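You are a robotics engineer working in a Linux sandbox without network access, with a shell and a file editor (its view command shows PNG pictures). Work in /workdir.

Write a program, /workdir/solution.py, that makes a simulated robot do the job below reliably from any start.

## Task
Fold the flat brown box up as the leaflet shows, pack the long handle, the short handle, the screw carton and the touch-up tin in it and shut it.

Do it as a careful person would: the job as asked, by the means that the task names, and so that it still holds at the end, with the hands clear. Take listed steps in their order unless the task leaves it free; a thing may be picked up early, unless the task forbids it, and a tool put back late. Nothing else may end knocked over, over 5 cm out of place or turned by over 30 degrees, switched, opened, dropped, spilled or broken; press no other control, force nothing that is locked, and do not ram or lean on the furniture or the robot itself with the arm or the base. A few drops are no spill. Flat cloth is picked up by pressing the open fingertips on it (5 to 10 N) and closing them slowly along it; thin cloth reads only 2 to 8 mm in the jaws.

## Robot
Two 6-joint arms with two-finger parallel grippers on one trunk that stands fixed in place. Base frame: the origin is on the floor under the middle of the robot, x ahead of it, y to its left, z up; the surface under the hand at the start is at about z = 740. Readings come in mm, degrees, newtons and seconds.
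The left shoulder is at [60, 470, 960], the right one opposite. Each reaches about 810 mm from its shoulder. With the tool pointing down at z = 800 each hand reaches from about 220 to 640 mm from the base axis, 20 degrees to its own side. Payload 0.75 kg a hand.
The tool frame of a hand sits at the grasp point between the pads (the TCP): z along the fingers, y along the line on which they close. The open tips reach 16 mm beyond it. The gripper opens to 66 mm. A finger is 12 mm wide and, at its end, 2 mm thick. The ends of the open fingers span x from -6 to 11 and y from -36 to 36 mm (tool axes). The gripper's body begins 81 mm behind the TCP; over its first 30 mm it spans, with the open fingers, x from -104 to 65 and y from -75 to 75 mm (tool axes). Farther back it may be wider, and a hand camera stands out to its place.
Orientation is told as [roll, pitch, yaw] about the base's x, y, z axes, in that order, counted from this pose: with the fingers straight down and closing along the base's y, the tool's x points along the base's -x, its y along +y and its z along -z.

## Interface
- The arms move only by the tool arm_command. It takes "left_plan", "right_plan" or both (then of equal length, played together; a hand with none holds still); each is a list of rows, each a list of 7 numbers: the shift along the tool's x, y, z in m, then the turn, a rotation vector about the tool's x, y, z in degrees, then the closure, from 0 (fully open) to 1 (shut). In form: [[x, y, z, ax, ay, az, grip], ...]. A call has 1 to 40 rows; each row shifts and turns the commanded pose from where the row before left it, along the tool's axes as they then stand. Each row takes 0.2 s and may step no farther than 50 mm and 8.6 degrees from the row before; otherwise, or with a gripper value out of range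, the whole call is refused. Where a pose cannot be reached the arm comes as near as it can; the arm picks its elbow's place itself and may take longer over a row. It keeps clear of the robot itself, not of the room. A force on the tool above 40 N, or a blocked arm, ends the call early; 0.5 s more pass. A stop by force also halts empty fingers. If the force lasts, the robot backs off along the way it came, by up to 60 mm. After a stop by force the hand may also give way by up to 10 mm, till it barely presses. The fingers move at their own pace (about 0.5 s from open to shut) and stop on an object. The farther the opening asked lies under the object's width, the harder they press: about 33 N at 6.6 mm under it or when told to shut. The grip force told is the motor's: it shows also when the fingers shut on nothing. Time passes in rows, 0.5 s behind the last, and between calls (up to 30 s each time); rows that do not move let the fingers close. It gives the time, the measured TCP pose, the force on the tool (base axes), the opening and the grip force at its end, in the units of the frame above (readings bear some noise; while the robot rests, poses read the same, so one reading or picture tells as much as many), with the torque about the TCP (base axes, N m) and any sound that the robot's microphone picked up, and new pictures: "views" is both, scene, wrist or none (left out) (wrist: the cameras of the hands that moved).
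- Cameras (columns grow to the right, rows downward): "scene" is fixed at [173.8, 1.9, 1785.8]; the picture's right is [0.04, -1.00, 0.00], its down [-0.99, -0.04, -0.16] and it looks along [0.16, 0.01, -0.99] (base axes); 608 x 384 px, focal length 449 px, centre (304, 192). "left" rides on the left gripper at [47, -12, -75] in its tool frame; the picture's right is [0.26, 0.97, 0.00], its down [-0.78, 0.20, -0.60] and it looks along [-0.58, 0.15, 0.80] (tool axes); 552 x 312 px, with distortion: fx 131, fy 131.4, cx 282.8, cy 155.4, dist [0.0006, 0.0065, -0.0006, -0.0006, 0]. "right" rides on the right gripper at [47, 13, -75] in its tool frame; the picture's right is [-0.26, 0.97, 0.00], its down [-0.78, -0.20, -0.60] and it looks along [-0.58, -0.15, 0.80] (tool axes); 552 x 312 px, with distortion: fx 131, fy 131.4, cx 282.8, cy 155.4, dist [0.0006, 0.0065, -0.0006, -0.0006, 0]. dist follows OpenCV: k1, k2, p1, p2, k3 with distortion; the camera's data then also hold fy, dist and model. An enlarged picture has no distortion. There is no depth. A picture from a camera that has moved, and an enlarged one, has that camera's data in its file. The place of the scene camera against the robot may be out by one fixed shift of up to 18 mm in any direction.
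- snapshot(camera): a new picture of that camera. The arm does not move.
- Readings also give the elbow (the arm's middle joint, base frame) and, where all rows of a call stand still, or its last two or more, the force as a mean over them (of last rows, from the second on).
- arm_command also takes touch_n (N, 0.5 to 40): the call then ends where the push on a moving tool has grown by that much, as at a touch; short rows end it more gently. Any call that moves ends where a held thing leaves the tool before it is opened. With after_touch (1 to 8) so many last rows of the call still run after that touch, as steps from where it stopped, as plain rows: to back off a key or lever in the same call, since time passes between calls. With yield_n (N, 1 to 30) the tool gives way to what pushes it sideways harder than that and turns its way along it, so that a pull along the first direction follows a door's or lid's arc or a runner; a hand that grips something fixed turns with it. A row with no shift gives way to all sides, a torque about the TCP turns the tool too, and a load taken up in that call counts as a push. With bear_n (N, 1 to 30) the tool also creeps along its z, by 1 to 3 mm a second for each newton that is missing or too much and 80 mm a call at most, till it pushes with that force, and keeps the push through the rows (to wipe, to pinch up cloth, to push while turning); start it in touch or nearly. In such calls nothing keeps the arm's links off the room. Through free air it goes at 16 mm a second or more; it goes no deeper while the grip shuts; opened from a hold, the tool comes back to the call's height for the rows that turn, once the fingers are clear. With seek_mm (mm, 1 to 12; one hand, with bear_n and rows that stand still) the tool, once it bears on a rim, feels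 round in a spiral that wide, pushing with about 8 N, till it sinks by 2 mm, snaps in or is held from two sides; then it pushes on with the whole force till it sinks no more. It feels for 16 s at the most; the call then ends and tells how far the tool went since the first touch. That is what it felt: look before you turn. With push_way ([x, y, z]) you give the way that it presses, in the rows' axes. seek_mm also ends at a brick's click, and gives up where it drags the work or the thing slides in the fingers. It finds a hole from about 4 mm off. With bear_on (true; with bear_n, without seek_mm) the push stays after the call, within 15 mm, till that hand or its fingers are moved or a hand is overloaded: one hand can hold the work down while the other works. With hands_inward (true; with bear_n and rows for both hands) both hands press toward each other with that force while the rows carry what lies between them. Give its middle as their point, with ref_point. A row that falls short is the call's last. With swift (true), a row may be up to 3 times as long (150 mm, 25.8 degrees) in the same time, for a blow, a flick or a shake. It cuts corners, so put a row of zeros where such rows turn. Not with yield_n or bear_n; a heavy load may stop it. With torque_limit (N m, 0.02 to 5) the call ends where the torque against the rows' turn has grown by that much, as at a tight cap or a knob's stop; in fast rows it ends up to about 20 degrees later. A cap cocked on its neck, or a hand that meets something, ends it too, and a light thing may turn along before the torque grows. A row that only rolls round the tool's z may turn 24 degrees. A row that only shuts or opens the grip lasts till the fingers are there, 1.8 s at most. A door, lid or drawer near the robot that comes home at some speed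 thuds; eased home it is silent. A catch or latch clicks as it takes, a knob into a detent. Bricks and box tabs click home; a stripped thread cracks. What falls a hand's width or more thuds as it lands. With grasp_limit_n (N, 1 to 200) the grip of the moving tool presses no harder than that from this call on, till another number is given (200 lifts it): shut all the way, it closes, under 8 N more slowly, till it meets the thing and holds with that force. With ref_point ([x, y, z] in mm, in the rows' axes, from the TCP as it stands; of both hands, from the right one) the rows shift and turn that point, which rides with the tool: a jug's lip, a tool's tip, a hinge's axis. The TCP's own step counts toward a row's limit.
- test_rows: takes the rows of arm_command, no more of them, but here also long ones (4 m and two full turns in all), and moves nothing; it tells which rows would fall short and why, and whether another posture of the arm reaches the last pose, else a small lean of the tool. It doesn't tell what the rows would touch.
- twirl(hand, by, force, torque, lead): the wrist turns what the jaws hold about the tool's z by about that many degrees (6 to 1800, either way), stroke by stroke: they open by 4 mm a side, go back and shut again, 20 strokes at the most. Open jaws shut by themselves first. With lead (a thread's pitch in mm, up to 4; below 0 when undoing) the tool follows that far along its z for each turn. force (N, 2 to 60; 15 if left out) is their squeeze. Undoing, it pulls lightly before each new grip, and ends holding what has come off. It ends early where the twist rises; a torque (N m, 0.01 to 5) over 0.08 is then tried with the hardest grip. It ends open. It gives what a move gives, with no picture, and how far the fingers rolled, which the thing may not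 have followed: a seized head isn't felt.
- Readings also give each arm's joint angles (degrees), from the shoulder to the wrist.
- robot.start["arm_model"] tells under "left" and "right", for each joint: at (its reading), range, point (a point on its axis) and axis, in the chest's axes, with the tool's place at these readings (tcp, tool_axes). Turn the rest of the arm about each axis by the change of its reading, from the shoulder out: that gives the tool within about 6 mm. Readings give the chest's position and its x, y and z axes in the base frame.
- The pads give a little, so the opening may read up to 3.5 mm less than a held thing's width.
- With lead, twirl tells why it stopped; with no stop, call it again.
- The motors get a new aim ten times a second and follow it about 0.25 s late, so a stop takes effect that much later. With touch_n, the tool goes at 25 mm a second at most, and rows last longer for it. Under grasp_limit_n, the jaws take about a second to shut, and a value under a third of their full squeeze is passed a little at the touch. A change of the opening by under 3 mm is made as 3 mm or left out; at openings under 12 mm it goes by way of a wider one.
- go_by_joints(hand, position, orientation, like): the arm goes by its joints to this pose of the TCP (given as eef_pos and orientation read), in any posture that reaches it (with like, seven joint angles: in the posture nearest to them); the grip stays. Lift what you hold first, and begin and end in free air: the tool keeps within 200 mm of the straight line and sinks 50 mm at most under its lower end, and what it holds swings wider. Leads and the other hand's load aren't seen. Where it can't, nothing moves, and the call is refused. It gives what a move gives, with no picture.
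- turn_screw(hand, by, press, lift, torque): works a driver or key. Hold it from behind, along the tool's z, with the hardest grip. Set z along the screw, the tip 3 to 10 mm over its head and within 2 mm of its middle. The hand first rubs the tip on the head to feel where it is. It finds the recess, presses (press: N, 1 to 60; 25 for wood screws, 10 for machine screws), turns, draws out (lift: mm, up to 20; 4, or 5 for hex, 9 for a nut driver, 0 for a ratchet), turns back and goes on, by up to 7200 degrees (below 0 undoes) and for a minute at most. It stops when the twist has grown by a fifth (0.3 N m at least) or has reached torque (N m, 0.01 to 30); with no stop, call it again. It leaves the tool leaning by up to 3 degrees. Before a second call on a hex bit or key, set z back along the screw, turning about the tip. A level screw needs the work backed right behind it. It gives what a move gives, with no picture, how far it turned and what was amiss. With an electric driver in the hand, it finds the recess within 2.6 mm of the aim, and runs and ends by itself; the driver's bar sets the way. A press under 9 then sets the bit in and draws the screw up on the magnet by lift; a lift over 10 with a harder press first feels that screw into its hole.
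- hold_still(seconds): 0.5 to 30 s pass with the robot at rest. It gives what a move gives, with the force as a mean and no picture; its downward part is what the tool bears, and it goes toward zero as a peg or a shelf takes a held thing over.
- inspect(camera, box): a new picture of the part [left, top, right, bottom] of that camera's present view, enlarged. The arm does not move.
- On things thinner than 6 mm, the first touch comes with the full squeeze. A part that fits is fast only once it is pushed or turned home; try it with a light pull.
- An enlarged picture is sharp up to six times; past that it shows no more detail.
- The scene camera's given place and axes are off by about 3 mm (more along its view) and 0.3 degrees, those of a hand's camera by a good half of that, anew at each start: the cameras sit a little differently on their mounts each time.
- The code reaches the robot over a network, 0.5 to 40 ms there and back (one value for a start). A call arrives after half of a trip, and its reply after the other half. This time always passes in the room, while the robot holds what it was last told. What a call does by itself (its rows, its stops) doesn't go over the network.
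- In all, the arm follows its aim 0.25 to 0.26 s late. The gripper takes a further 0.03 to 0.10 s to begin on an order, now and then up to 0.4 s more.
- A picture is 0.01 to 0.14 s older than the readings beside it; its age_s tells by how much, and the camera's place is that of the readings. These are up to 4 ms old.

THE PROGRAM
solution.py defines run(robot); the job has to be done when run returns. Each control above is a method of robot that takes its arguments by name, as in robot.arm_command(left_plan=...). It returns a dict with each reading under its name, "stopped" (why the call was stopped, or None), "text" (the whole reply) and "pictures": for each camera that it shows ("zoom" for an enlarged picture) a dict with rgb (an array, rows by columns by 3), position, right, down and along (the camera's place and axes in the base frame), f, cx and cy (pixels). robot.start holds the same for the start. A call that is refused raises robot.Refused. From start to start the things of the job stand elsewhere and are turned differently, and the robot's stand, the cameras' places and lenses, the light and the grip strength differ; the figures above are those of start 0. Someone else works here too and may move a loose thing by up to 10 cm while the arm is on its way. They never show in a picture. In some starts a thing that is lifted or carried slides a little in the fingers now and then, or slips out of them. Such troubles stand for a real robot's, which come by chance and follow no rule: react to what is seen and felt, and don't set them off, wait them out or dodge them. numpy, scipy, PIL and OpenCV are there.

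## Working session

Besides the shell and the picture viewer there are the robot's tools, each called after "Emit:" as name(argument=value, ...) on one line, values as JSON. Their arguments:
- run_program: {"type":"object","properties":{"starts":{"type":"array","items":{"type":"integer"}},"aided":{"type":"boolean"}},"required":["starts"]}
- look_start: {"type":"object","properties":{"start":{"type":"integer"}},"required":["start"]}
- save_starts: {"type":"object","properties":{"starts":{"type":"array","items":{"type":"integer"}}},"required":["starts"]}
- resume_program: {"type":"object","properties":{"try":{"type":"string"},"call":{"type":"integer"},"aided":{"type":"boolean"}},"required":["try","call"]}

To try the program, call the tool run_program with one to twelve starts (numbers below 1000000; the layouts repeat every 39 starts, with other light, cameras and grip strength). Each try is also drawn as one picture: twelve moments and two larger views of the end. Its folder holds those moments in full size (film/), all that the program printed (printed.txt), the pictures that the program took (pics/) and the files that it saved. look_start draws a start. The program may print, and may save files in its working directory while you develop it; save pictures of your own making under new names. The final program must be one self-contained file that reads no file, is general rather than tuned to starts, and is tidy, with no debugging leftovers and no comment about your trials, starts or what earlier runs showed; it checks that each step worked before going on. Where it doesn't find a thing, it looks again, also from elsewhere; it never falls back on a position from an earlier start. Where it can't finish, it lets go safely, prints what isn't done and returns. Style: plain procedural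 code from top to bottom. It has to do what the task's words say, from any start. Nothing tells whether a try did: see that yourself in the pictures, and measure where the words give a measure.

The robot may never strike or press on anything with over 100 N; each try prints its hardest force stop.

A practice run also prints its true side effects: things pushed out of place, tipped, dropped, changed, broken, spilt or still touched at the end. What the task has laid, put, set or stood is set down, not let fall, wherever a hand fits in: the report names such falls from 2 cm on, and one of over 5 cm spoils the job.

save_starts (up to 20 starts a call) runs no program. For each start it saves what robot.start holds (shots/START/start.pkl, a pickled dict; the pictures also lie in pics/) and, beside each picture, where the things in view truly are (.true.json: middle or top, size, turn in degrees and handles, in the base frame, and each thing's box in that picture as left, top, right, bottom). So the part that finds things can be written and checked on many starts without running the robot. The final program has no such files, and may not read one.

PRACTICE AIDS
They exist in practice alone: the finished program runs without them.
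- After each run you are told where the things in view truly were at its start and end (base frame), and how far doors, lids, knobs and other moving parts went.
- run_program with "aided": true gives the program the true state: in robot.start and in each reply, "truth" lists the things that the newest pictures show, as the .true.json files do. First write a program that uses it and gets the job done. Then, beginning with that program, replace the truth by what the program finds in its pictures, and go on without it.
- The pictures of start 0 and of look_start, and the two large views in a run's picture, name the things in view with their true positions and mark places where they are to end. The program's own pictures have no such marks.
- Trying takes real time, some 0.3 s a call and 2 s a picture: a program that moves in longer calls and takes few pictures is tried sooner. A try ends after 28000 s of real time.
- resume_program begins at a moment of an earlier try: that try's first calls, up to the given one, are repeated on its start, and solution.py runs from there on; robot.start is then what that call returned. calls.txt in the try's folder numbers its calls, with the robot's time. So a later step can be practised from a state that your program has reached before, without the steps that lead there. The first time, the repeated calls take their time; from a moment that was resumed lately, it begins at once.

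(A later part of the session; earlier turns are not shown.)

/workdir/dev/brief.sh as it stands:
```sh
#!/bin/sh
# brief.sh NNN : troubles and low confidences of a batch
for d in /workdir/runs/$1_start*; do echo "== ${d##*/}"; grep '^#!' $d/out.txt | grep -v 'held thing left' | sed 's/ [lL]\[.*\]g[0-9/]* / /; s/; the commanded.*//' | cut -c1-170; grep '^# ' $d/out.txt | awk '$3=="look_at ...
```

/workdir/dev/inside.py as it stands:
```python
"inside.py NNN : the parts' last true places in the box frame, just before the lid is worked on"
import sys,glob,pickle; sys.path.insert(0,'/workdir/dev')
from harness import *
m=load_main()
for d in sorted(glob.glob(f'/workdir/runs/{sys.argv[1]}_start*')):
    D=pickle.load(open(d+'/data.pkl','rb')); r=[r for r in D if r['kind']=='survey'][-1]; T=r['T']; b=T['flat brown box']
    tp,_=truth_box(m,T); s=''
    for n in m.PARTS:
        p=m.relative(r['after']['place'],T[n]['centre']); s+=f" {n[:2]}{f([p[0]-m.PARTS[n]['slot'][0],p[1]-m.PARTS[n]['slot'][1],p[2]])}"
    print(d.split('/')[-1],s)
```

Emit:
run_program(starts=[243,244,245,246,247,249,250,251], aided=true)

```text
start 243: the program ran to its end; ended at 1147 s after 481 calls; force stops 0; side effects: none; picture: runs/103_start243/film.png
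truly, at the start (base frame, mm): flat brown box middle [471.0, 275.0, 741.0], turned 35.0 degrees; long handle middle [373.0, -47.0, 748.0], turned -12.0 degrees; flat brown box inside top [470.0, 277.0, 743.0], turned 35.0 degrees; short handle middle [352.0, -220.0, 748.0], turned 117.0 degrees; screw carton middle [547.0, -28.0, 750.0], turned -130.0 degrees; touch-up tin middle [628.0, -207.0, 751.0], turned 72.0 degrees; flat brown box left side middle [369.0, 202.0, 741.0], turned to 0.0 degrees (shut 90.0, open 0.0); flat brown box left back ear middle [302.0, 296.0, 741.0], turned to 0.0 degrees (shut 90.0, open 0.0); flat brown box left front ear middle [437.0, 107.0, 741.0], turned to -0.0 degrees (shut 90.0, open 0.0); flat brown box front wall middle [539.0, 181.0, 741.0], turned to -0.0 degrees (shut 90.0, open 0.0); flat brown box back wall middle [404.0, 369.0, 741.0], turned to -0.0 degrees (shut 90.0, open 0.0); flat brown box wall top middle [554.0, 159.0, 741.0], turned to -0.0 degrees (shut 90.0, open 0.0); flat brown box inner wall middle [570.0, 137.0, 741.0], turned to -0.0 degrees (shut 90.0, open 0.0); flat brown box right side middle [574.0, 348.0, 741.0], turned to 0.0 degrees (shut 90.0, open 0.0); flat brown box left lid wing middle [244.0, 395.0, 741.0], turned to 0.0 degrees (shut 90.0, open 0.0); flat brown box right back ear middle [507.0, 442.0, 741.0], turned to 0.0 degrees (shut 90.0, open 0.0)
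truly, at the end (base frame, mm): flat brown box middle [415.0, -68.0, 741.0], turned -3.0 degrees; flat brown box inside top [415.0, -67.0, 743.0], turned -3.0 degrees; flat brown box wall top middle [410.0, -157.0, 790.0], turned to 85.4 degrees (shut 90.0, open 0.0); flat brown box front wall middle [410.0, -160.0, 766.0], turned to 89.4 degrees (shut 90.0, open 0.0); flat brown box lid flap middle [411.0, -149.0, 769.0], turned to 87.6 degrees (shut 90.0, open 0.0); flat brown box inner wall middle [410.0, -153.0, 766.0], turned to 93.8 degrees (shut 90.0, open 0.0); flat brown box lid middle [415.0, -62.0, 789.0], turned to 92.2 degrees (shut 90.0, open 0.0); flat brown box right lid wing middle [509.0, -70.0, 771.0], turned to 98.1 degrees (shut 90.0, open 0.0); flat brown box left lid wing middle [319.0, -60.0, 771.0], turned to 93.5 degrees (shut 90.0, open 0.0); flat brown box right side middle [516.0, -73.0, 766.0], turned to 89.6 degrees (shut 90.0, open 0.0); flat brown box left side middle [314.0, -64.0, 766.0], turned to 91.5 degrees (shut 90.0, open 0.0); flat brown box back wall middle [419.0, 24.0, 766.0], turned to 88.0 degrees (shut 90.0, open 0.0); flat brown box left back ear middle [345.0, 21.0, 765.0], turned to 95.9 degrees (shut 90.0, open 0.0); flat brown box right back ear middle [493.0, 14.0, 766.0], turned to 94.4 degrees (shut 90.0, open 0.0); leaflet middle [801.0, 247.0, 873.0], turned -81.0 degrees
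truly, parts that move: flat brown box left side turns from 90 (shut) to 0 (open) degrees: 0 at the start, 0 to 147.4 on the way, 91.5 at the end; flat brown box left back ear turns from 90 (shut) to 0 (open) degrees: 0 at the start, -25.3 to 172 on the way, 95.9 at the end; flat brown box left front ear turns from 90 (shut) to 0 (open) degrees: -0 at the start, -25 to 157.5 on the way, 89.6 at the end; flat brown box front wall turns from 90 (shut) to 0 (open) degrees: -0 at the start, -0 to 90.6 on the way, 89.4 at the end; flat brown box back wall turns from 90 (shut) to 0 (open) degrees: -0 at the start, -3.5 to 90.7 on the way, 88 at the end; flat brown box wall top turns from 90 (shut) to 0 (open) degrees: -0 at the start, -0 to 96.8 on the way, 85.4 at the end; flat brown box inner wall turns from 90 (shut) to 0 (open) degrees: -0 at the start, -0 to 109.9 on the way, 93.8 at the end; flat brown box right side turns from 90 (shut) to 0 (open) degrees: 0 at the start, 0 to 145.7 on the way, 89.6 at the end

start 244: the program ran to its end; ended at 81 s after 40 calls; force stops 0; side effects: none; picture: runs/103_start244/film.png
truly, at the start (base frame, mm): flat brown box middle [279.0, 131.0, 741.0], turned -20.0 degrees; long handle middle [227.0, -133.0, 748.0], turned 15.0 degrees; flat brown box inside top [280.0, 132.0, 743.0], turned -20.0 degrees; short handle middle [375.0, -159.0, 748.0], turned 99.0 degrees; screw carton middle [520.0, -169.0, 750.0], turned -21.0 degrees; touch-up tin middle [371.0, -315.0, 751.0], turned 135.0 degrees; flat brown box right side middle [397.0, 87.0, 741.0], turned to 0.0 degrees (shut 90.0, open 0.0); flat brown box right front ear middle [356.0, -23.0, 741.0], turned to -0.0 degrees (shut 90.0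, open 0.0); flat brown box front wall middle [239.0, 22.0, 741.0], turned to -0.0 degrees (shut 90.0, open 0.0); flat brown box wall top middle [229.0, -4.0, 741.0], turned to -0.0 degrees (shut 90.0, open 0.0); flat brown box right back ear middle [437.0, 195.0, 741.0], turned to 0.0 degrees (shut 90.0, open 0.0); flat brown box back wall middle [319.0, 239.0, 741.0], turned to -0.0 degrees (shut 90.0, open 0.0); flat brown box inner wall middle [220.0, -29.0, 741.0], turned to 0.0 degrees (shut 90.0, open 0.0); leaflet middle [622.0, 131.0, 873.0], turned -89.0 degrees; flat brown box left side middle [161.0, 174.0, 741.0], turned to 0.0 degrees (shut 90.0, open 0.0); flat brown box left back ear middle [201.0, 282.0, 741.0], turned to 0.0 degrees (shut 90.0, open 0.0)
truly, at the end (base frame, mm): flat brown box middle [279.0, 131.0, 741.0], turned -20.0 degrees; long handle middle [227.0, -133.0, 748.0], turned 15.0 degrees; flat brown box inside top [280.0, 132.0, 743.0], turned -20.0 degrees; short handle middle [375.0, -159.0, 748.0], turned 99.0 degrees; screw carton middle [520.0, -169.0, 750.0], turned -21.0 degrees; touch-up tin middle [371.0, -315.0, 751.0], turned 135.0 degrees; flat brown box back wall middle [319.0, 239.0, 741.0], turned to -0.0 degrees (shut 90.0, open 0.0); flat brown box lid middle [357.0, 343.0, 741.0], turned to 0.0 degrees (shut 90.0, open 0.0); flat brown box left lid wing middle [250.0, 386.0, 741.0], turned to 0.0 degrees (shut 90.0, open 0.0); flat brown box left back ear middle [201.0, 282.0, 741.0], turned to 0.0 degrees (shut 90.0, open 0.0); flat brown box right lid wing middle [467.0, 306.0, 741.0], turned to 0.0 degrees (shut 90.0, open 0.0); flat brown box right back ear middle [437.0, 195.0, 741.0], turned to 0.0 degrees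 (shut 90.0, open 0.0); flat brown box lid flap middle [394.0, 443.0, 741.0], turned to 0.0 degrees (shut 90.0, open 0.0); flat brown box left side middle [161.0, 174.0, 741.0], turned to 0.0 degrees (shut 90.0, open 0.0); flat brown box right side middle [397.0, 87.0, 741.0], turned to 0.0 degrees (shut 90.0, open 0.0); flat brown box front wall middle [239.0, 22.0, 741.0], turned to -0.0 degrees (shut 90.0, open 0.0)
truly, parts that move: flat brown box right side turns from 90 (shut) to 0 (open) degrees: 0 at the start, 0 to 0 on the way, 0 at the end; flat brown box right front ear turns from 90 (shut) to 0 (open) degrees: -0 at the start, -0 to -0 on the way, -0 at the end; flat brown box front wall turns from 90 (shut) to 0 (open) degrees: -0 at the start, -0 to -0 on the way, -0 at the end; flat brown box wall top turns from 90 (shut) to 0 (open) degrees: -0 at the start, -0 to -0 on the way, -0 at the end; flat brown box right back ear turns from 90 (shut) to 0 (open) degrees: 0 at the start, 0 to 0 on the way, 0 at the end; flat brown box back wall turns from 90 (shut) to 0 (open) degrees: -0 at the start, -0 to -0 on the way, -0 at the end; flat brown box inner wall turns from 90 (shut) to 0 (open) degrees: 0 at the start, 0 to 0 on the way, 0 at the end; flat brown box left side turns from 90 (shut) to 0 (open) degrees: 0 at the start, 0 to 0 on the way, 0 at the end

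start 245: the program ran to its end; ended at 1059 s after 436 calls; force stops 0; side effects: none; picture: runs/103_start245/film.png
truly, at the start (base frame, mm): flat brown box middle [447.0, 151.0, 741.0], turned -12.0 degrees; long handle middle [404.0, -164.0, 748.0], turned -57.0 degrees; flat brown box inside top [447.0, 152.0, 743.0], turned -12.0 degrees; short handle middle [523.0, -286.0, 748.0], turned -79.0 degrees; screw carton middle [547.0, -118.0, 750.0], turned -30.0 degrees; touch-up tin middle [406.0, -336.0, 751.0], turned -86.0 degrees; flat brown box left front ear middle [300.0, 62.0, 741.0], turned to -0.0 degrees (shut 90.0, open 0.0); flat brown box front wall middle [423.0, 37.0, 741.0], turned to -0.0 degrees (shut 90.0, open 0.0); flat brown box wall top middle [417.0, 11.0, 741.0], turned to -0.0 degrees (shut 90.0, open 0.0); flat brown box inner wall middle [411.0, -16.0, 741.0], turned to 0.0 degrees (shut 90.0, open 0.0); flat brown box left side middle [324.0, 177.0, 741.0], turned to 0.0 degrees (shut 90.0, open 0.0); flat brown box right front ear middle [545.0, 9.0, 741.0], turned to -0.0 degrees (shut 90.0, open 0.0); flat brown box left back ear middle [349.0, 290.0, 741.0], turned to 0.0 degrees (shut 90.0, open 0.0); flat brown box right side middle [570.0, 124.0, 741.0], turned to 0.0 degrees (shut 90.0, open 0.0); flat brown box back wall middle [471.0, 264.0, 741.0], turned to -0.0 degrees (shut 90.0, open 0.0); flat brown box right back ear middle [594.0, 237.0, 741.0], turned to 0.0 degrees (shut 90.0, open 0.0)
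truly, at the end (base frame, mm): flat brown box middle [405.0, -66.0, 741.0], turned -4.0 degrees; long handle middle [410.0, -13.0, 751.0], turned 176.0 degrees; flat brown box inside top [405.0, -65.0, 743.0], turned -4.0 degrees; flat brown box wall top middle [398.0, -155.0, 790.0], turned to 85.6 degrees (shut 90.0, open 0.0); flat brown box front wall middle [398.0, -158.0, 766.0], turned to 89.4 degrees (shut 90.0, open 0.0); flat brown box lid flap middle [399.0, -147.0, 770.0], turned to 87.7 degrees (shut 90.0, open 0.0); flat brown box inner wall middle [399.0, -151.0, 766.0], turned to 93.5 degrees (shut 90.0, open 0.0); flat brown box lid middle [405.0, -60.0, 790.0], turned to 92.1 degrees (shut 90.0, open 0.0); flat brown box right lid wing middle [499.0, -70.0, 771.0], turned to 97.7 degrees (shut 90.0, open 0.0); flat brown box right side middle [506.0, -74.0, 766.0], turned to 89.6 degrees (shut 90.0, open 0.0); flat brown box left lid wing middle [309.0, -56.0, 771.0], turned to 93.6 degrees (shut 90.0, open 0.0); flat brown box left side middle [304.0, -59.0, 766.0], turned to 91.3 degrees (shut 90.0, open 0.0); flat brown box back wall middle [411.0, 26.0, 766.0], turned to 87.9 degrees (shut 90.0, open 0.0); flat brown box left back ear middle [337.0, 24.0, 765.0], turned to 95.2 degrees (shut 90.0, open 0.0); flat brown box right back ear middle [485.0, 14.0, 766.0], turned to 93.9 degrees (shut 90.0, open 0.0); leaflet middle [719.0, 88.0, 873.0], turned -98.0 degrees
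truly, parts that move: flat brown box left front ear turns from 90 (shut) to 0 (open) degrees: -0 at the start, -26.6 to 155.8 on the way, 89.6 at the end; flat brown box front wall turns from 90 (shut) to 0 (open) degrees: -0 at the start, -0 to 90.6 on the way, 89.4 at the end; flat brown box wall top turns from 90 (shut) to 0 (open) degrees: -0 at the start, -0 to 97.2 on the way, 85.6 at the end; flat brown box inner wall turns from 90 (shut) to 0 (open) degrees: 0 at the start, 0 to 100.3 on the way, 93.5 at the end; flat brown box left side turns from 90 (shut) to 0 (open) degrees: 0 at the start, 0 to 147.9 on the way, 91.3 at the end; flat brown box right front ear turns from 90 (shut) to 0 (open) degrees: -0 at the start, -18.6 to 144.9 on the way, 89.6 at the end; flat brown box left back ear turns from 90 (shut) to 0 (open) degrees: 0 at the start, -26.9 to 172 on the way, 95.2 at the end; flat brown box right side turns from 90 (shut) to 0 (open) degrees: 0 at the start, 0 to 144.8 on the way, 89.6 at the end

start 246: the program ran to its end; ended at 1007 s after 409 calls; force stops 0; side effects: none; picture: runs/103_start246/film.png
truly, at the start (base frame, mm): flat brown box middle [357.0, 78.0, 741.0], turned 32.0 degrees; long handle middle [277.0, -213.0, 748.0], turned -4.0 degrees; flat brown box inside top [356.0, 80.0, 743.0], turned 32.0 degrees; short handle middle [391.0, -339.0, 748.0], turned -123.0 degrees; screw carton middle [396.0, -239.0, 750.0], turned -4.0 degrees; touch-up tin middle [445.0, -438.0, 751.0], turned 127.0 degrees; flat brown box left side middle [250.0, 11.0, 741.0], turned to 0.0 degrees (shut 90.0, open 0.0); flat brown box left front ear middle [313.0, -88.0, 741.0], turned to -0.0 degrees (shut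 90.0, open 0.0); flat brown box front wall middle [418.0, -20.0, 741.0], turned to -0.0 degrees (shut 90.0, open 0.0); flat brown box wall top middle [433.0, -43.0, 741.0], turned to -0.0 degrees (shut 90.0, open 0.0); flat brown box left back ear middle [189.0, 109.0, 741.0], turned to 0.0 degrees (shut 90.0, open 0.0); flat brown box inner wall middle [447.0, -66.0, 741.0], turned to -0.0 degrees (shut 90.0, open 0.0); flat brown box back wall middle [295.0, 176.0, 741.0], turned to -0.0 degrees (shut 90.0, open 0.0); flat brown box right side middle [463.0, 145.0, 741.0], turned to 0.0 degrees (shut 90.0, open 0.0); flat brown box right front ear middle [526.0, 45.0, 741.0], turned to -0.0 degrees (shut 90.0, open 0.0); flat brown box left lid wing middle [137.0, 211.0, 741.0], turned to 0.0 degrees (shut 90.0, open 0.0)
truly, at the end (base frame, mm): flat brown box middle [394.0, -52.0, 741.0], turned -4.0 degrees; flat brown box inside top [394.0, -50.0, 743.0], turned -4.0 degrees; flat brown box wall top middle [389.0, -140.0, 790.0], turned to 87.3 degrees (shut 90.0, open 0.0); flat brown box front wall middle [389.0, -144.0, 766.0], turned to 89.4 degrees (shut 90.0, open 0.0); flat brown box lid flap middle [389.0, -132.0, 770.0], turned to 87.7 degrees (shut 90.0, open 0.0); flat brown box inner wall middle [389.0, -137.0, 766.0], turned to 91.8 degrees (shut 90.0, open 0.0); flat brown box right front ear middle [461.0, -145.0, 766.0], turned to 89.6 degrees (shut 90.0, open 0.0); flat brown box lid middle [395.0, -45.0, 789.0], turned to 92.1 degrees (shut 90.0, open 0.0); flat brown box right lid wing middle [489.0, -54.0, 771.0], turned to 97.9 degrees (shut 90.0, open 0.0); flat brown box right side middle [496.0, -58.0, 766.0], turned to 89.6 degrees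 (shut 90.0, open 0.0); flat brown box left lid wing middle [299.0, -43.0, 771.0], turned to 93.1 degrees (shut 90.0, open 0.0); flat brown box left side middle [294.0, -46.0, 766.0], turned to 91.6 degrees (shut 90.0, open 0.0); flat brown box back wall middle [400.0, 40.0, 766.0], turned to 88.0 degrees (shut 90.0, open 0.0); flat brown box left back ear middle [326.0, 38.0, 765.0], turned to 95.9 degrees (shut 90.0, open 0.0); flat brown box right back ear middle [474.0, 29.0, 766.0], turned to 94.3 degrees (shut 90.0, open 0.0); leaflet middle [705.0, -37.0, 873.0], turned -106.0 degrees
truly, parts that move: flat brown box left side turns from 90 (shut) to 0 (open) degrees: 0 at the start, 0 to 147.9 on the way, 91.6 at the end; flat brown box left front ear turns from 90 (shut) to 0 (open) degrees: -0 at the start, -26.6 to 157.8 on the way, 89.6 at the end; flat brown box front wall turns from 90 (shut) to 0 (open) degrees: -0 at the start, -0 to 90.6 on the way, 89.4 at the end; flat brown box wall top turns from 90 (shut) to 0 (open) degrees: -0 at the start, -0 to 97.4 on the way, 87.3 at the end; flat brown box left back ear turns from 90 (shut) to 0 (open) degrees: 0 at the start, -26.8 to 172 on the way, 95.9 at the end; flat brown box inner wall turns from 90 (shut) to 0 (open) degrees: -0 at the start, -0 to 109.9 on the way, 91.8 at the end; flat brown box back wall turns from 90 (shut) to 0 (open) degrees: -0 at the start, -0.5 to 90.7 on the way, 88 at the end; flat brown box right side turns from 90 (shut) to 0 (open) degrees: 0 at the start, 0 to 144.4 on the way, 89.6 at the end

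start 247: the program ran to its end; ended at 1063 s after 442 calls; force stops 0; side effects: none; picture: runs/103_start247/film.png
truly, at the start (base frame, mm): flat brown box middle [319.0, 203.0, 741.0], turned 32.0 degrees; long handle middle [278.0, -63.0, 748.0], turned 15.0 degrees; flat brown box inside top [319.0, 205.0, 743.0], turned 32.0 degrees; short handle middle [230.0, -184.0, 748.0], turned 162.0 degrees; screw carton middle [414.0, -130.0, 750.0], turned 3.0 degrees; touch-up tin middle [430.0, -223.0, 751.0], turned 43.0 degrees; flat brown box front wall middle [381.0, 105.0, 741.0], turned to -0.0 degrees (shut 90.0, open 0.0); flat brown box right side middle [426.0, 270.0, 741.0], turned to 0.0 degrees (shut 90.0, open 0.0); flat brown box wall top middle [395.0, 82.0, 741.0], turned to -0.0 degrees (shut 90.0, open 0.0); flat brown box right front ear middle [488.0, 170.0, 741.0], turned to -0.0 degrees (shut 90.0, open 0.0); flat brown box inner wall middle [410.0, 59.0, 741.0], turned to -0.0 degrees (shut 90.0, open 0.0); flat brown box back wall middle [258.0, 301.0, 741.0], turned to -0.0 degrees (shut 90.0, open 0.0); flat brown box left side middle [213.0, 137.0, 741.0], turned to 0.0 degrees (shut 90.0, open 0.0); flat brown box left front ear middle [275.0, 37.0, 741.0], turned to -0.0 degrees (shut 90.0, open 0.0); flat brown box right back ear middle [365.0, 367.0, 741.0], turned to 0.0 degrees (shut 90.0, open 0.0); leaflet middle [706.0, 142.0, 873.0], turned -88.0 degrees
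truly, at the end (base frame, mm): flat brown box middle [400.0, -60.0, 741.0], turned -1.0 degrees; flat brown box inside top [400.0, -59.0, 743.0], turned -1.0 degrees; flat brown box wall top middle [399.0, -149.0, 790.0], turned to 84.3 degrees (shut 90.0, open 0.0); flat brown box front wall middle [399.0, -152.0, 766.0], turned to 89.4 degrees (shut 90.0, open 0.0); flat brown box lid flap middle [399.0, -141.0, 770.0], turned to 87.7 degrees (shut 90.0, open 0.0); flat brown box inner wall middle [399.0, -145.0, 767.0], turned to 94.8 degrees (shut 90.0, open 0.0); flat brown box lid middle [400.0, -54.0, 789.0], turned to 92.0 degrees (shut 90.0, open 0.0); flat brown box right lid wing middle [495.0, -58.0, 771.0], turned to 96.9 degrees (shut 90.0, open 0.0); flat brown box left lid wing middle [304.0, -56.0, 771.0], turned to 92.4 degrees (shut 90.0, open 0.0); flat brown box right side middle [502.0, -62.0, 766.0], turned to 89.6 degrees (shut 90.0, open 0.0); flat brown box left side middle [299.0, -59.0, 766.0], turned to 91.4 degrees (shut 90.0, open 0.0); flat brown box back wall middle [401.0, 32.0, 766.0], turned to 88.0 degrees (shut 90.0, open 0.0); packed carton middle [715.0, -252.0, 890.0], turned -95.0 degrees; flat brown box right back ear middle [476.0, 25.0, 766.0], turned to 94.3 degrees (shut 90.0, open 0.0); flat brown box left back ear middle [327.0, 26.0, 765.0], turned to 96.2 degrees (shut 90.0, open 0.0); leaflet middle [706.0, 142.0, 873.0], turned -88.0 degrees
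truly, parts that move: flat brown box front wall turns from 90 (shut) to 0 (open) degrees: -0 at the start, -0 to 90.6 on the way, 89.4 at the end; flat brown box right side turns from 90 (shut) to 0 (open) degrees: 0 at the start, 0 to 144.1 on the way, 89.6 at the end; flat brown box wall top turns from 90 (shut) to 0 (open) degrees: -0 at the start, -0 to 91.1 on the way, 84.3 at the end; flat brown box right front ear turns from 90 (shut) to 0 (open) degrees: -0 at the start, -16.7 to 144.2 on the way, 89.6 at the end; flat brown box inner wall turns from 90 (shut) to 0 (open) degrees: -0 at the start, -0 to 110.4 on the way, 94.8 at the end; flat brown box back wall turns from 90 (shut) to 0 (open) degrees: -0 at the start, -5.1 to 90.7 on the way, 88 at the end; flat brown box left side turns from 90 (shut) to 0 (open) degrees: 0 at the start, 0 to 148.9 on the way, 91.4 at the end; flat brown box left front ear turns from 90 (shut) to 0 (open) degrees: -0 at the start, -28.6 to 158.5 on the way, 89.6 at the end

start 249: the program ran to its end; ended at 1012 s after 419 calls; force stops 0; side effects: none; picture: runs/103_start249/film.png
truly, at the start (base frame, mm): flat brown box middle [307.0, 169.0, 741.0], turned 1.0 degrees; long handle middle [398.0, -191.0, 748.0], turned -33.0 degrees; flat brown box inside top [307.0, 171.0, 743.0], turned 1.0 degrees; short handle middle [254.0, -271.0, 748.0], turned -153.0 degrees; screw carton middle [509.0, -343.0, 750.0], turned 12.0 degrees; touch-up tin middle [358.0, -287.0, 751.0], turned 38.0 degrees; flat brown box front wall middle [309.0, 53.0, 741.0], turned to -0.0 degrees (shut 90.0, open 0.0); flat brown box wall top middle [310.0, 26.0, 741.0], turned to -0.0 degrees (shut 90.0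, open 0.0); flat brown box inner wall middle [310.0, -1.0, 741.0], turned to 0.0 degrees (shut 90.0, open 0.0); flat brown box right front ear middle [435.0, 54.0, 741.0], turned to -0.0 degrees (shut 90.0, open 0.0); flat brown box right side middle [433.0, 171.0, 741.0], turned to 0.0 degrees (shut 90.0, open 0.0); flat brown box left front ear middle [184.0, 49.0, 741.0], turned to -0.0 degrees (shut 90.0, open 0.0); flat brown box left side middle [182.0, 167.0, 741.0], turned to 0.0 degrees (shut 90.0, open 0.0); flat brown box back wall middle [305.0, 285.0, 741.0], turned to -0.0 degrees (shut 90.0, open 0.0); flat brown box right back ear middle [430.0, 286.0, 741.0], turned to 0.0 degrees (shut 90.0, open 0.0); flat brown box left back ear middle [180.0, 282.0, 741.0], turned to 0.0 degrees (shut 90.0, open 0.0)
truly, at the end (base frame, mm): flat brown box middle [399.0, -60.0, 741.0], turned -5.0 degrees; flat brown box inside top [399.0, -58.0, 743.0], turned -5.0 degrees; flat brown box wall top middle [392.0, -148.0, 790.0], turned to 85.9 degrees (shut 90.0, open 0.0); flat brown box front wall middle [392.0, -151.0, 766.0], turned to 89.4 degrees (shut 90.0, open 0.0); flat brown box lid flap middle [393.0, -140.0, 770.0], turned to 87.8 degrees (shut 90.0, open 0.0); flat brown box inner wall middle [393.0, -144.0, 766.0], turned to 93.3 degrees (shut 90.0, open 0.0); flat brown box lid middle [400.0, -53.0, 790.0], turned to 92.0 degrees (shut 90.0, open 0.0); flat brown box right lid wing middle [494.0, -64.0, 771.0], turned to 98.1 degrees (shut 90.0, open 0.0); flat brown box right side middle [501.0, -68.0, 766.0], turned to 89.6 degrees (shut 90.0, open 0.0); flat brown box left lid wing middle [304.0, -49.0, 771.0], turned to 93.5 degrees (shut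 90.0, open 0.0); flat brown box left side middle [299.0, -52.0, 766.0], turned to 91.5 degrees (shut 90.0, open 0.0); flat brown box back wall middle [407.0, 32.0, 766.0], turned to 88.0 degrees (shut 90.0, open 0.0); flat brown box left back ear middle [332.0, 31.0, 765.0], turned to 96.2 degrees (shut 90.0, open 0.0); flat brown box right back ear middle [481.0, 20.0, 766.0], turned to 94.3 degrees (shut 90.0, open 0.0); packed carton middle [715.0, -352.0, 890.0], turned -95.0 degrees; leaflet middle [685.0, 126.0, 873.0], turned -94.0 degrees
truly, parts that move: flat brown box front wall turns from 90 (shut) to 0 (open) degrees: -0 at the start, -0 to 90.6 on the way, 89.4 at the end; flat brown box wall top turns from 90 (shut) to 0 (open) degrees: -0 at the start, -0 to 92.1 on the way, 85.9 at the end; flat brown box inner wall turns from 90 (shut) to 0 (open) degrees: 0 at the start, 0 to 110.2 on the way, 93.3 at the end; flat brown box right front ear turns from 90 (shut) to 0 (open) degrees: -0 at the start, -23.8 to 149.5 on the way, 89.6 at the end; flat brown box right side turns from 90 (shut) to 0 (open) degrees: 0 at the start, 0 to 145.7 on the way, 89.6 at the end; flat brown box left front ear turns from 90 (shut) to 0 (open) degrees: -0 at the start, -28.2 to 154.8 on the way, 89.6 at the end; flat brown box left side turns from 90 (shut) to 0 (open) degrees: 0 at the start, 0 to 148.7 on the way, 91.5 at the end; flat brown box back wall turns from 90 (shut) to 0 (open) degrees: -0 at the start, -3.3 to 90.7 on the way, 88 at the end

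start 250: the program ran to its end; ended at 1190 s after 1126 calls; force stops 0; side effects: none; picture: runs/103_start250/film.png
truly, at the start (base frame, mm): flat brown box middle [434.0, 152.0, 741.0], turned -10.0 degrees; long handle middle [465.0, -144.0, 748.0], turned -118.0 degrees; flat brown box inside top [435.0, 154.0, 743.0], turned -10.0 degrees; short handle middle [222.0, -222.0, 748.0], turned -90.0 degrees; screw carton middle [366.0, -347.0, 750.0], turned -125.0 degrees; touch-up tin middle [563.0, -168.0, 751.0], turned 94.0 degrees; flat brown box left front ear middle [290.0, 59.0, 741.0], turned to -0.0 degrees (shut 90.0, open 0.0); flat brown box front wall middle [414.0, 38.0, 741.0], turned to -0.0 degrees (shut 90.0, open 0.0); flat brown box wall top middle [409.0, 11.0, 741.0], turned to -0.0 degrees (shut 90.0, open 0.0); flat brown box inner wall middle [404.0, -15.0, 741.0], turned to 0.0 degrees (shut 90.0, open 0.0); flat brown box left side middle [311.0, 175.0, 741.0], turned to 0.0 degrees (shut 90.0, open 0.0); flat brown box right front ear middle [537.0, 14.0, 741.0], turned to -0.0 degrees (shut 90.0, open 0.0); flat brown box right side middle [558.0, 130.0, 741.0], turned to 0.0 degrees (shut 90.0, open 0.0); flat brown box left back ear middle [331.0, 288.0, 741.0], turned to 0.0 degrees (shut 90.0, open 0.0); flat brown box back wall middle [455.0, 266.0, 741.0], turned to -0.0 degrees (shut 90.0, open 0.0); flat brown box right back ear middle [578.0, 243.0, 741.0], turned to 0.0 degrees (shut 90.0, open 0.0)
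truly, at the end (base frame, mm): flat brown box middle [395.0, -52.0, 741.0], turned -3.0 degrees; flat brown box inside top [395.0, -50.0, 743.0], turned -3.0 degrees; flat brown box wall top middle [391.0, -140.0, 790.0], turned to 83.5 degrees (shut 90.0, open 0.0); flat brown box front wall middle [391.0, -143.0, 766.0], turned to 89.4 degrees (shut 90.0, open 0.0); flat brown box lid flap middle [391.0, -132.0, 768.0], turned to 87.4 degrees (shut 90.0, open 0.0); flat brown box inner wall middle [391.0, -136.0, 767.0], turned to 95.6 degrees (shut 90.0, open 0.0); flat brown box lid middle [395.0, -45.0, 789.0], turned to 92.4 degrees (shut 90.0, open 0.0); flat brown box right lid wing middle [490.0, -52.0, 770.0], turned to 98.0 degrees (shut 90.0, open 0.0); flat brown box right side middle [497.0, -56.0, 766.0], turned to 89.6 degrees (shut 90.0, open 0.0); flat brown box left lid wing middle [299.0, -44.0, 770.0], turned to 93.4 degrees (shut 90.0, open 0.0); flat brown box left side middle [294.0, -47.0, 766.0], turned to 91.5 degrees (shut 90.0, open 0.0); flat brown box back wall middle [399.0, 41.0, 766.0], turned to 88.0 degrees (shut 90.0, open 0.0); flat brown box left back ear middle [325.0, 37.0, 765.0], turned to 96.4 degrees (shut 90.0, open 0.0); flat brown box right back ear middle [474.0, 31.0, 766.0], turned to 94.7 degrees (shut 90.0, open 0.0); packed carton middle [715.0, -352.0, 890.0], turned -95.0 degrees; packed carton middle [715.0, -360.0, 790.0], turned -86.0 degrees
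truly, parts that move: flat brown box left front ear turns from 90 (shut) to 0 (open) degrees: -0 at the start, -27.8 to 155.3 on the way, 89.6 at the end; flat brown box front wall turns from 90 (shut) to 0 (open) degrees: -0 at the start, -0 to 90.5 on the way, 89.4 at the end; flat brown box wall top turns from 90 (shut) to 0 (open) degrees: -0 at the start, -0 to 87.2 on the way, 83.5 at the end; flat brown box inner wall turns from 90 (shut) to 0 (open) degrees: 0 at the start, 0 to 111.3 on the way, 95.6 at the end; flat brown box left side turns from 90 (shut) to 0 (open) degrees: 0 at the start, 0 to 148.6 on the way, 91.5 at the end; flat brown box right front ear turns from 90 (shut) to 0 (open) degrees: -0 at the start, -32.2 to 148.9 on the way, 89.6 at the end; flat brown box right side turns from 90 (shut) to 0 (open) degrees: 0 at the start, 0 to 148 on the way, 89.6 at the end; flat brown box left back ear turns from 90 (shut) to 0 (open) degrees: 0 at the start, -28 to 172 on the way, 96.4 at the end

start 251: the program ran to its end; ended at 1108 s after 461 calls; force stops 0; side effects: none; picture: runs/103_start251/film.png
truly, at the start (base frame, mm): flat brown box middle [486.0, 228.0, 741.0], turned 14.0 degrees; long handle middle [484.0, -58.0, 748.0], turned 147.0 degrees; flat brown box inside top [485.0, 230.0, 743.0], turned 14.0 degrees; short handle middle [324.0, -216.0, 748.0], turned -40.0 degrees; screw carton middle [550.0, -249.0, 750.0], turned -170.0 degrees; touch-up tin middle [423.0, -240.0, 751.0], turned -53.0 degrees; flat brown box left front ear middle [391.0, 84.0, 741.0], turned to -0.0 degrees (shut 90.0, open 0.0); flat brown box inner wall middle [525.0, 63.0, 741.0], turned to 0.0 degrees (shut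 90.0, open 0.0); flat brown box left side middle [363.0, 199.0, 741.0], turned to 0.0 degrees (shut 90.0, open 0.0); flat brown box wall top middle [519.0, 89.0, 741.0], turned to -0.0 degrees (shut 90.0, open 0.0); flat brown box front wall middle [513.0, 115.0, 741.0], turned to -0.0 degrees (shut 90.0, open 0.0); flat brown box left back ear middle [337.0, 311.0, 741.0], turned to 0.0 degrees (shut 90.0, open 0.0); packed carton middle [815.0, -252.0, 890.0], turned -95.0 degrees; flat brown box right front ear middle [635.0, 143.0, 741.0], turned to -0.0 degrees (shut 90.0, open 0.0); flat brown box back wall middle [458.0, 341.0, 741.0], turned to -0.0 degrees (shut 90.0, open 0.0)
truly, at the end (base frame, mm): flat brown box middle [401.0, -57.0, 741.0], turned -3.0 degrees; flat brown box inside top [401.0, -55.0, 743.0], turned -3.0 degrees; screw carton middle [376.0, -98.0, 753.0], turned -2.0 degrees; flat brown box wall top middle [396.0, -145.0, 790.0], turned to 86.3 degrees (shut 90.0, open 0.0); flat brown box front wall middle [396.0, -148.0, 766.0], turned to 89.4 degrees (shut 90.0, open 0.0); flat brown box inner wall middle [396.0, -141.0, 766.0], turned to 92.8 degrees (shut 90.0, open 0.0); flat brown box lid flap middle [397.0, -137.0, 768.0], turned to 87.2 degrees (shut 90.0, open 0.0); flat brown box lid middle [402.0, -50.0, 789.0], turned to 92.6 degrees (shut 90.0, open 0.0); flat brown box right lid wing middle [496.0, -58.0, 770.0], turned to 97.9 degrees (shut 90.0, open 0.0); flat brown box right side middle [503.0, -62.0, 766.0], turned to 89.6 degrees (shut 90.0, open 0.0); flat brown box left lid wing middle [306.0, -48.0, 770.0], turned to 93.5 degrees (shut 90.0, open 0.0); flat brown box left side middle [301.0, -51.0, 766.0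], turned to 91.5 degrees (shut 90.0, open 0.0); flat brown box back wall middle [406.0, 36.0, 766.0], turned to 88.0 degrees (shut 90.0, open 0.0); flat brown box left back ear middle [332.0, 33.0, 765.0], turned to 95.6 degrees (shut 90.0, open 0.0); flat brown box right back ear middle [481.0, 25.0, 766.0], turned to 93.6 degrees (shut 90.0, open 0.0); leaflet middle [772.0, 137.0, 873.0], turned -95.0 degrees
truly, parts that move: flat brown box left front ear turns from 90 (shut) to 0 (open) degrees: -0 at the start, -28 to 156.4 on the way, 89.6 at the end; flat brown box inner wall turns from 90 (shut) to 0 (open) degrees: 0 at the start, 0 to 108.6 on the way, 92.8 at the end; flat brown box left side turns from 90 (shut) to 0 (open) degrees: 0 at the start, 0 to 148.6 on the way, 91.5 at the end; flat brown box wall top turns from 90 (shut) to 0 (open) degrees: -0 at the start, -0 to 96.7 on the way, 86.3 at the end; flat brown box front wall turns from 90 (shut) to 0 (open) degrees: -0 at the start, -0 to 90.6 on the way, 89.4 at the end; flat brown box left back ear turns from 90 (shut) to 0 (open) degrees: 0 at the start, -28.2 to 172 on the way, 95.6 at the end; flat brown box right front ear turns from 90 (shut) to 0 (open) degrees: -0 at the start, -27.9 to 149.5 on the way, 89.6 at the end; flat brown box back wall turns from 90 (shut) to 0 (open) degrees: -0 at the start, -7.1 to 90.7 on the way, 88 at the end
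```

```bash
cd /workdir; sh dev/brief.sh 103 | cut -c1-200; python3 dev/inside.py 103; cut -c1-200 runs/103_start244/out.txt | tail -32
```

```text
== 103_start243
#! The box is folded, packed and shut.

== 103_start244
#! Stopped: the left hand cannot go that way. Not done: getting the flat box into place, folding the sides up, folding the ears in, rolling the front wall over, folding t

== 103_start245
#! The box is folded, packed and shut.

== 103_start246
#! The box is folded, packed and shut.

== 103_start247
#! The box is folded, packed and shut.

== 103_start249
#! The box is folded, packed and shut.
419:0.84 
== 103_start250
#! Moving the short handle: the short handle is not where it was
#! Moving the short handle: the short handle is not where it was
#! The box is folded, packed and shut.

== 103_start251
#! Moving the short handle: the jaws did not close on the short handle
#! The box is folded, packed and shut.

103_start243  lo[-0 -6 11] sh[-1 -3 11] sc[-0 2 13] to[1 -7 14]
8 photograph_blank  L[-33 -11 129]e[1 -0 -1]F[1 -1 5]g66 r[-205 617 245]e[0 -2 -1]F[-4 -1 0]g66 
9 photograph_blank  L[-5 -33 128]e[1 1 -2]F[1 -1 3]g66 r[-205 617 246]e[-0 -2 -0]F[-3 -2 -0]g66 
10 photograph_blank  L[-30 -53 118]e[2 -1 -2]F[-0 0 3]g66 r[-205 617 246]e[-0 -2 -0]F[-2 -1 0]g66 
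11 photograph_blank  L[20 -16 139]e[-0 -1 -1]F[8 -3 -3]g66 r[-205 617 246]e[-0 -2 -0]F[-3 -1 1]g66 
12 photograph_blank  L[-5 31 109]e[1 1 -1]F[1 -0 5]g66 r[-205 616 246]e[-1 -2 -0]F[-2 -1 0]g66 
14 photograph_blank  L[38 -71 179]e[-0 1 -1]F[-6 2 -2]g66 r[-205 616 246]e[-1 -2 -0]F[-1 -2 0]g66 
15 photograph_blank  L[26 -98 244]e[0 1 -2]F[8 -2 2]g66 r[-205 616 246]e[-1 -3 -0]F[-1 -0 1]g66 
16 photograph_blank  l[26 -98 244]e[1 1 -2]F[6 -2 0]g66 R[-88 292 169]e[1 1 -1]F[-5 -9 -1]g66 
17 photograph_blank  l[26 -98 244]e[1 1 -2]F[5 -2 0]g66 R[-89 229 129]e[1 1 -1]F[-1 -1 3]g66 
18 photograph_blank  l[27 -99 244]e[1 0 -2]F[5 -1 -0]g66 R[-79 265 127]e[1 2 -3]F[5 11 -3]g66 
19 photograph_blank  l[27 -99 244]e[1 0 -2]F[5 -1 -0]g66 R[-111 265 118]e[0 2 -2]F[2 11 -2]g66 
20 photograph_blank  l[27 -99 244]e[1 0 -2]F[4 -2 -1]g66 R[-49 264 139]e[-1 1 -1]F[6 10 -2]g66 
21 photograph_blank  l[27 -99 244]e[1 0 -2]F[3 -2 -0]g66 R[-43 214 109]e[-1 2 -1]F[0 0 4]g66 
23 photograph_blank  l[27 -99 244]e[1 0 -2]F[4 -1 -1]g66 R[-67 319 182]e[-1 -0 2]F[-5 -9 -1]g66 
24 photograph_blank  l[27 -99 244]e[1 1 -2]F[3 -2 -1]g66 R[-203 618 244]e[2 -1 -2]F[7 3 1]g66 
25 seen_from_above  L[27 -99 244]e[1 1 -2]F[3 -1 -2]g66 R[-203 619 244]e[2 -0 -2]F[8 3 1]g66 
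# 26 calibrate 8s False [324.2 274.8 162.2] err[45.2 143.8 182.4]  sure 0.60 [0.0 0.0 0.0 0.0 0.0 0.0] [0.0 0.0 0.0 0.0 0.0 0.0] scene[0 0 0]
27 find_blank  L[27 -99 245]e[1 0 -1]F[2 -0 -1]g66 R[-203 619 244]e[2 0 -2]F[5 3 1]g66 
# 28 find_blank 2s [324.5 274.0 162.0] err[45.4 142.9 182.2]  sure 0.60
29 seen_from_above  L[28 -99 245]e[1 0 -1]F[2 -2 -1]g66 R[-205 618 244]e[2 1 -2]F[4 1 -0]g66 
31 photograph_blank  L[4 -61 128]e[0 1 -2]F[2 1 4]g66 r[-205 618 244]e[2 1 -2]F[4 1 -1]g66 
32 photograph_blank  L[-32 -10 88]e[1 1 -2]F[1 -0 4]g66 r[-205 618 244]e[2 1 -2]F[4 1 -0]g66 
33 photograph_blank  L[-5 -32 88]e[1 1 -2]F[2 -2 2]g66 r[-205 618 245]e[2 1 -1]F[3 1 -0]g66 
34 photograph_blank  L[-30 -52 78]e[1 1 -2]F[-4 1 3]g66 r[-205 618 245]e[2 1 -1]F[3 2 -1]g66 
35 photograph_blank  L[20 -15 98]e[-0 -1 -2]F[7 -3 -4]g66 r[-205 618 245]e[2 1 -1]F[3 1 -1]g66 
# 35 calibrate 3s None [324.5 274.0 162.0] err[45.5 142.9 182.2]  sure 0.60 [0.0 0.0 0.0 0.0 0.0 0.0] [0.0 0.0 0.0 0.0 0.0 0.0] scene[0 0 0]
36 let_go  L[20 -15 98]e[-0 -1 -2]F[7 -2 -4]g66 r[-205 618 245]e[2 1 -1]F[3 1 -0]g66 
37 let_go  L[20 -15 98]e[0 -1 -2]F[6 -1 -4]g66 r[-205 618 245]e[2 1 -1]F[2 2 0]g66 
38 let_go  L[20 -15 127]e[-0 -1 -3]F[-0 -1 -6]g66 r[-205 618 245]e[2 1 -1]F[2 1 -1]g66 
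39 let_go  L[20 -15 158]e[0 -0 -2]F[1 0 -6]g66 r[-205 618 245]e[2 1 -1]F[3 0 -1]g66 
40 let_go  L[20 -15 197]e[0 -1 -3]F[1 -0 -7]g66 r[-205 618 245]e[2 1 -1]F[2 1 -2]g66 
#! Stopped: the left hand cannot go that way. Not done: getting the flat box into place, folding the sides up, folding the ears in, rolling the front wall over, folding the wings up, folding the flap Traceback (most recent call last):
  File "/workdir/dev/inside.py", line 6, in <module>
    D=pickle.load(open(d+'/data.pkl','rb')); r=[r for r in D if r['kind']=='survey'][-1]; T=r['T']; b=T['flat brown box']
                                               ~~~~~~~~~~~~~~~~~~~~~~~~~~~~~~~~~~~~~^^^^
IndexError: list index out of range
```

```bash
cd /workdir && head -8 runs/103_start244/out.txt | cut -c1-200; cat dev/blankre.py; echo; cat dev/showfit.py; ls runs/103_start244/pics | head
```

```text
1 swing  l[300 449 255]e[-43 363 -27]F[8 -1 2]g66 r[338 -246 313]e[-0 0 -0]F[-0 0 1]g66 
2 swing  l[300 449 255]e[-0 -1 -5]F[6 -1 2]g66 r[301 -449 255]e[-38 -203 -59]F[6 1 2]g66 
3 find_blank  L[329 378 244]e[-1 1 -2]F[-7 3 -2]g66 R[329 -377 245]e[-1 0 -1]F[-6 -3 -1]g66 
# 4 find_blank 2s [324.2 274.8 162.2] err[45.2 143.6 182.4]  sure 0.61
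5 seen_from_above  L[26 -100 244]e[0 -0 -2]F[-5 2 -1]g66 R[-204 618 245]e[0 -1 -1]F[-5 -3 0]g66 
7 photograph_blank  L[4 -62 168]e[0 0 -2]F[1 -1 4]g66 r[-204 617 245]e[0 -1 -1]F[-5 -2 0]g66 
8 photograph_blank  L[-33 -11 129]e[1 -0 -1]F[1 -1 5]g66 r[-205 617 245]e[0 -2 -1]F[-4 -1 0]g66 
9 photograph_blank  L[-5 -33 128]e[1 1 -2]F[1 -1 3]g66 r[-205 617 246]e[-0 -2 -0]F[-3 -2 -0]g66 
"blankre.py run [old main]: replay the first find_blank"
import sys,pickle; sys.path.insert(0,'/workdir/dev')
from harness import *
import cv2
run=sys.argv[1]; D=pickle.load(open(f'/workdir/runs/{run}/data.pkl','rb')); r=[r for r in D if r['kind']=='find_blank'][0]
for path in sys.argv[2:]+['/workdir/dev/main.py']:
    m=load_main(path); m.box.update(place=np.zeros(3),angles=dict.fromkeys(m.PANELS,0.)); tp,ta=truth_box(m,r['T'])
    V=[m.map_of(*s) for s in r['shots']]
    for n in range(1,len(V)+1,2):
        p,_,s=m.fit_box(V[:n],m.search_box(V[:n],m.GRID[...,0]<620)); print(path[-14:],n,f(p-tp,1),round(s,2),[round(m.agreement(m.box_at(p,ta),[v],'card'),2) for v in V[:n]])
top=[];low=[]
for (pic,R,eye),v in list(zip(r['shots'],V))[:4]:
    im=pic['rgb']; top.append(cv2.resize(im,(450,int(450*im.shape[0]/im.shape[1])))); c=v['card']; im=np.dstack([128+127*np.clip(c/abs(c).max(),-1,1)]*3).astype(np.uint8)
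    for q,col in ((p,(255,0,0)),(tp,(0,255,0))): cv2.drawContours(im,cv2.findContours(m.footprint(m.box_at(q,ta),0,eye).astype(np.uint8),cv2.RETR_LIST,cv2.CHAIN_APPROX_NONE)[0],-1,col,1)
    low.append(im[400:1100,:450])
h=max(o.shape[0] for o in top); cv2.imwrite('/workdir/dev/refit.png',np.vstack([np.hstack([np.pad(o,((0,h-o.shape[0]),(0,0),(0,0))) for o in top]),np.hstack(low)])[...,::-1])

"showfit.py run call : the views of a look, their card maps, and the fitted (red) and true (green) outlines"
import sys,pickle; sys.path.insert(0,'/workdir/dev')
from harness import *
import cv2
m=load_main(); run,n=sys.argv[1],int(sys.argv[2])
D=pickle.load(open(f'/workdir/runs/{run}/data.pkl','rb')); r=[r for r in D if r['n']==n and r['kind']=='look_at_box'][0]
tp,ta=truth_box(m,r['T']); top=[];low=[]
m.box.update(r['after']); pl=r['after']['place']
for pic,R,eye in r['shots'][-3:]:
    im=pic['rgb'].copy(); top.append(cv2.resize(im,(600,int(600*im.shape[0]/im.shape[1]))))
    v=m.map_of(pic,R,eye); c=v['card']; w=np.clip(c/max(abs(c).max(),1e-6),-1,1)
    im=np.dstack([128+127*w]*3).astype(np.uint8)
    for p,ang,col in ((pl,r['after']['angles'],(255,0,0)),(tp+[0,-4,0] if len(sys.argv)>3 else tp,ta,(0,255,0))):
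        mk=m.footprint(m.box_at(p,ang),0,eye).astype(np.uint8)
        cv2.drawContours(im,cv2.findContours(mk,cv2.RETR_LIST,cv2.CHAIN_APPROX_NONE)[0],-1,col,1)
    y=int(pl[1])+540; low.append(im[y-260:y+420,:600])
h=max(o.shape[0] for o in top); cv2.imwrite('/workdir/dev/refit.png',np.vstack([np.hstack([np.pad(o,((0,h-o.shape[0]),(0,0),(0,0))) for o in top]),np.hstack(low)])[...,::-1])
print({k:round(v) for k,v in r['after']['angles'].items() if v},pl,tp)
000_left.json
000_left.png
000_right.json
000_right.png
000_scene.json
000_scene.png
005_zoom.json
005_zoom.png
007_zoom.json
007_zoom.png
```

```bash
cd /workdir && python3 dev/blankre.py 103_start244
```

```text
ir/dev/main.py 1 [45.2 143.8 182.4] 0.61 [np.float32(0.61)]
```

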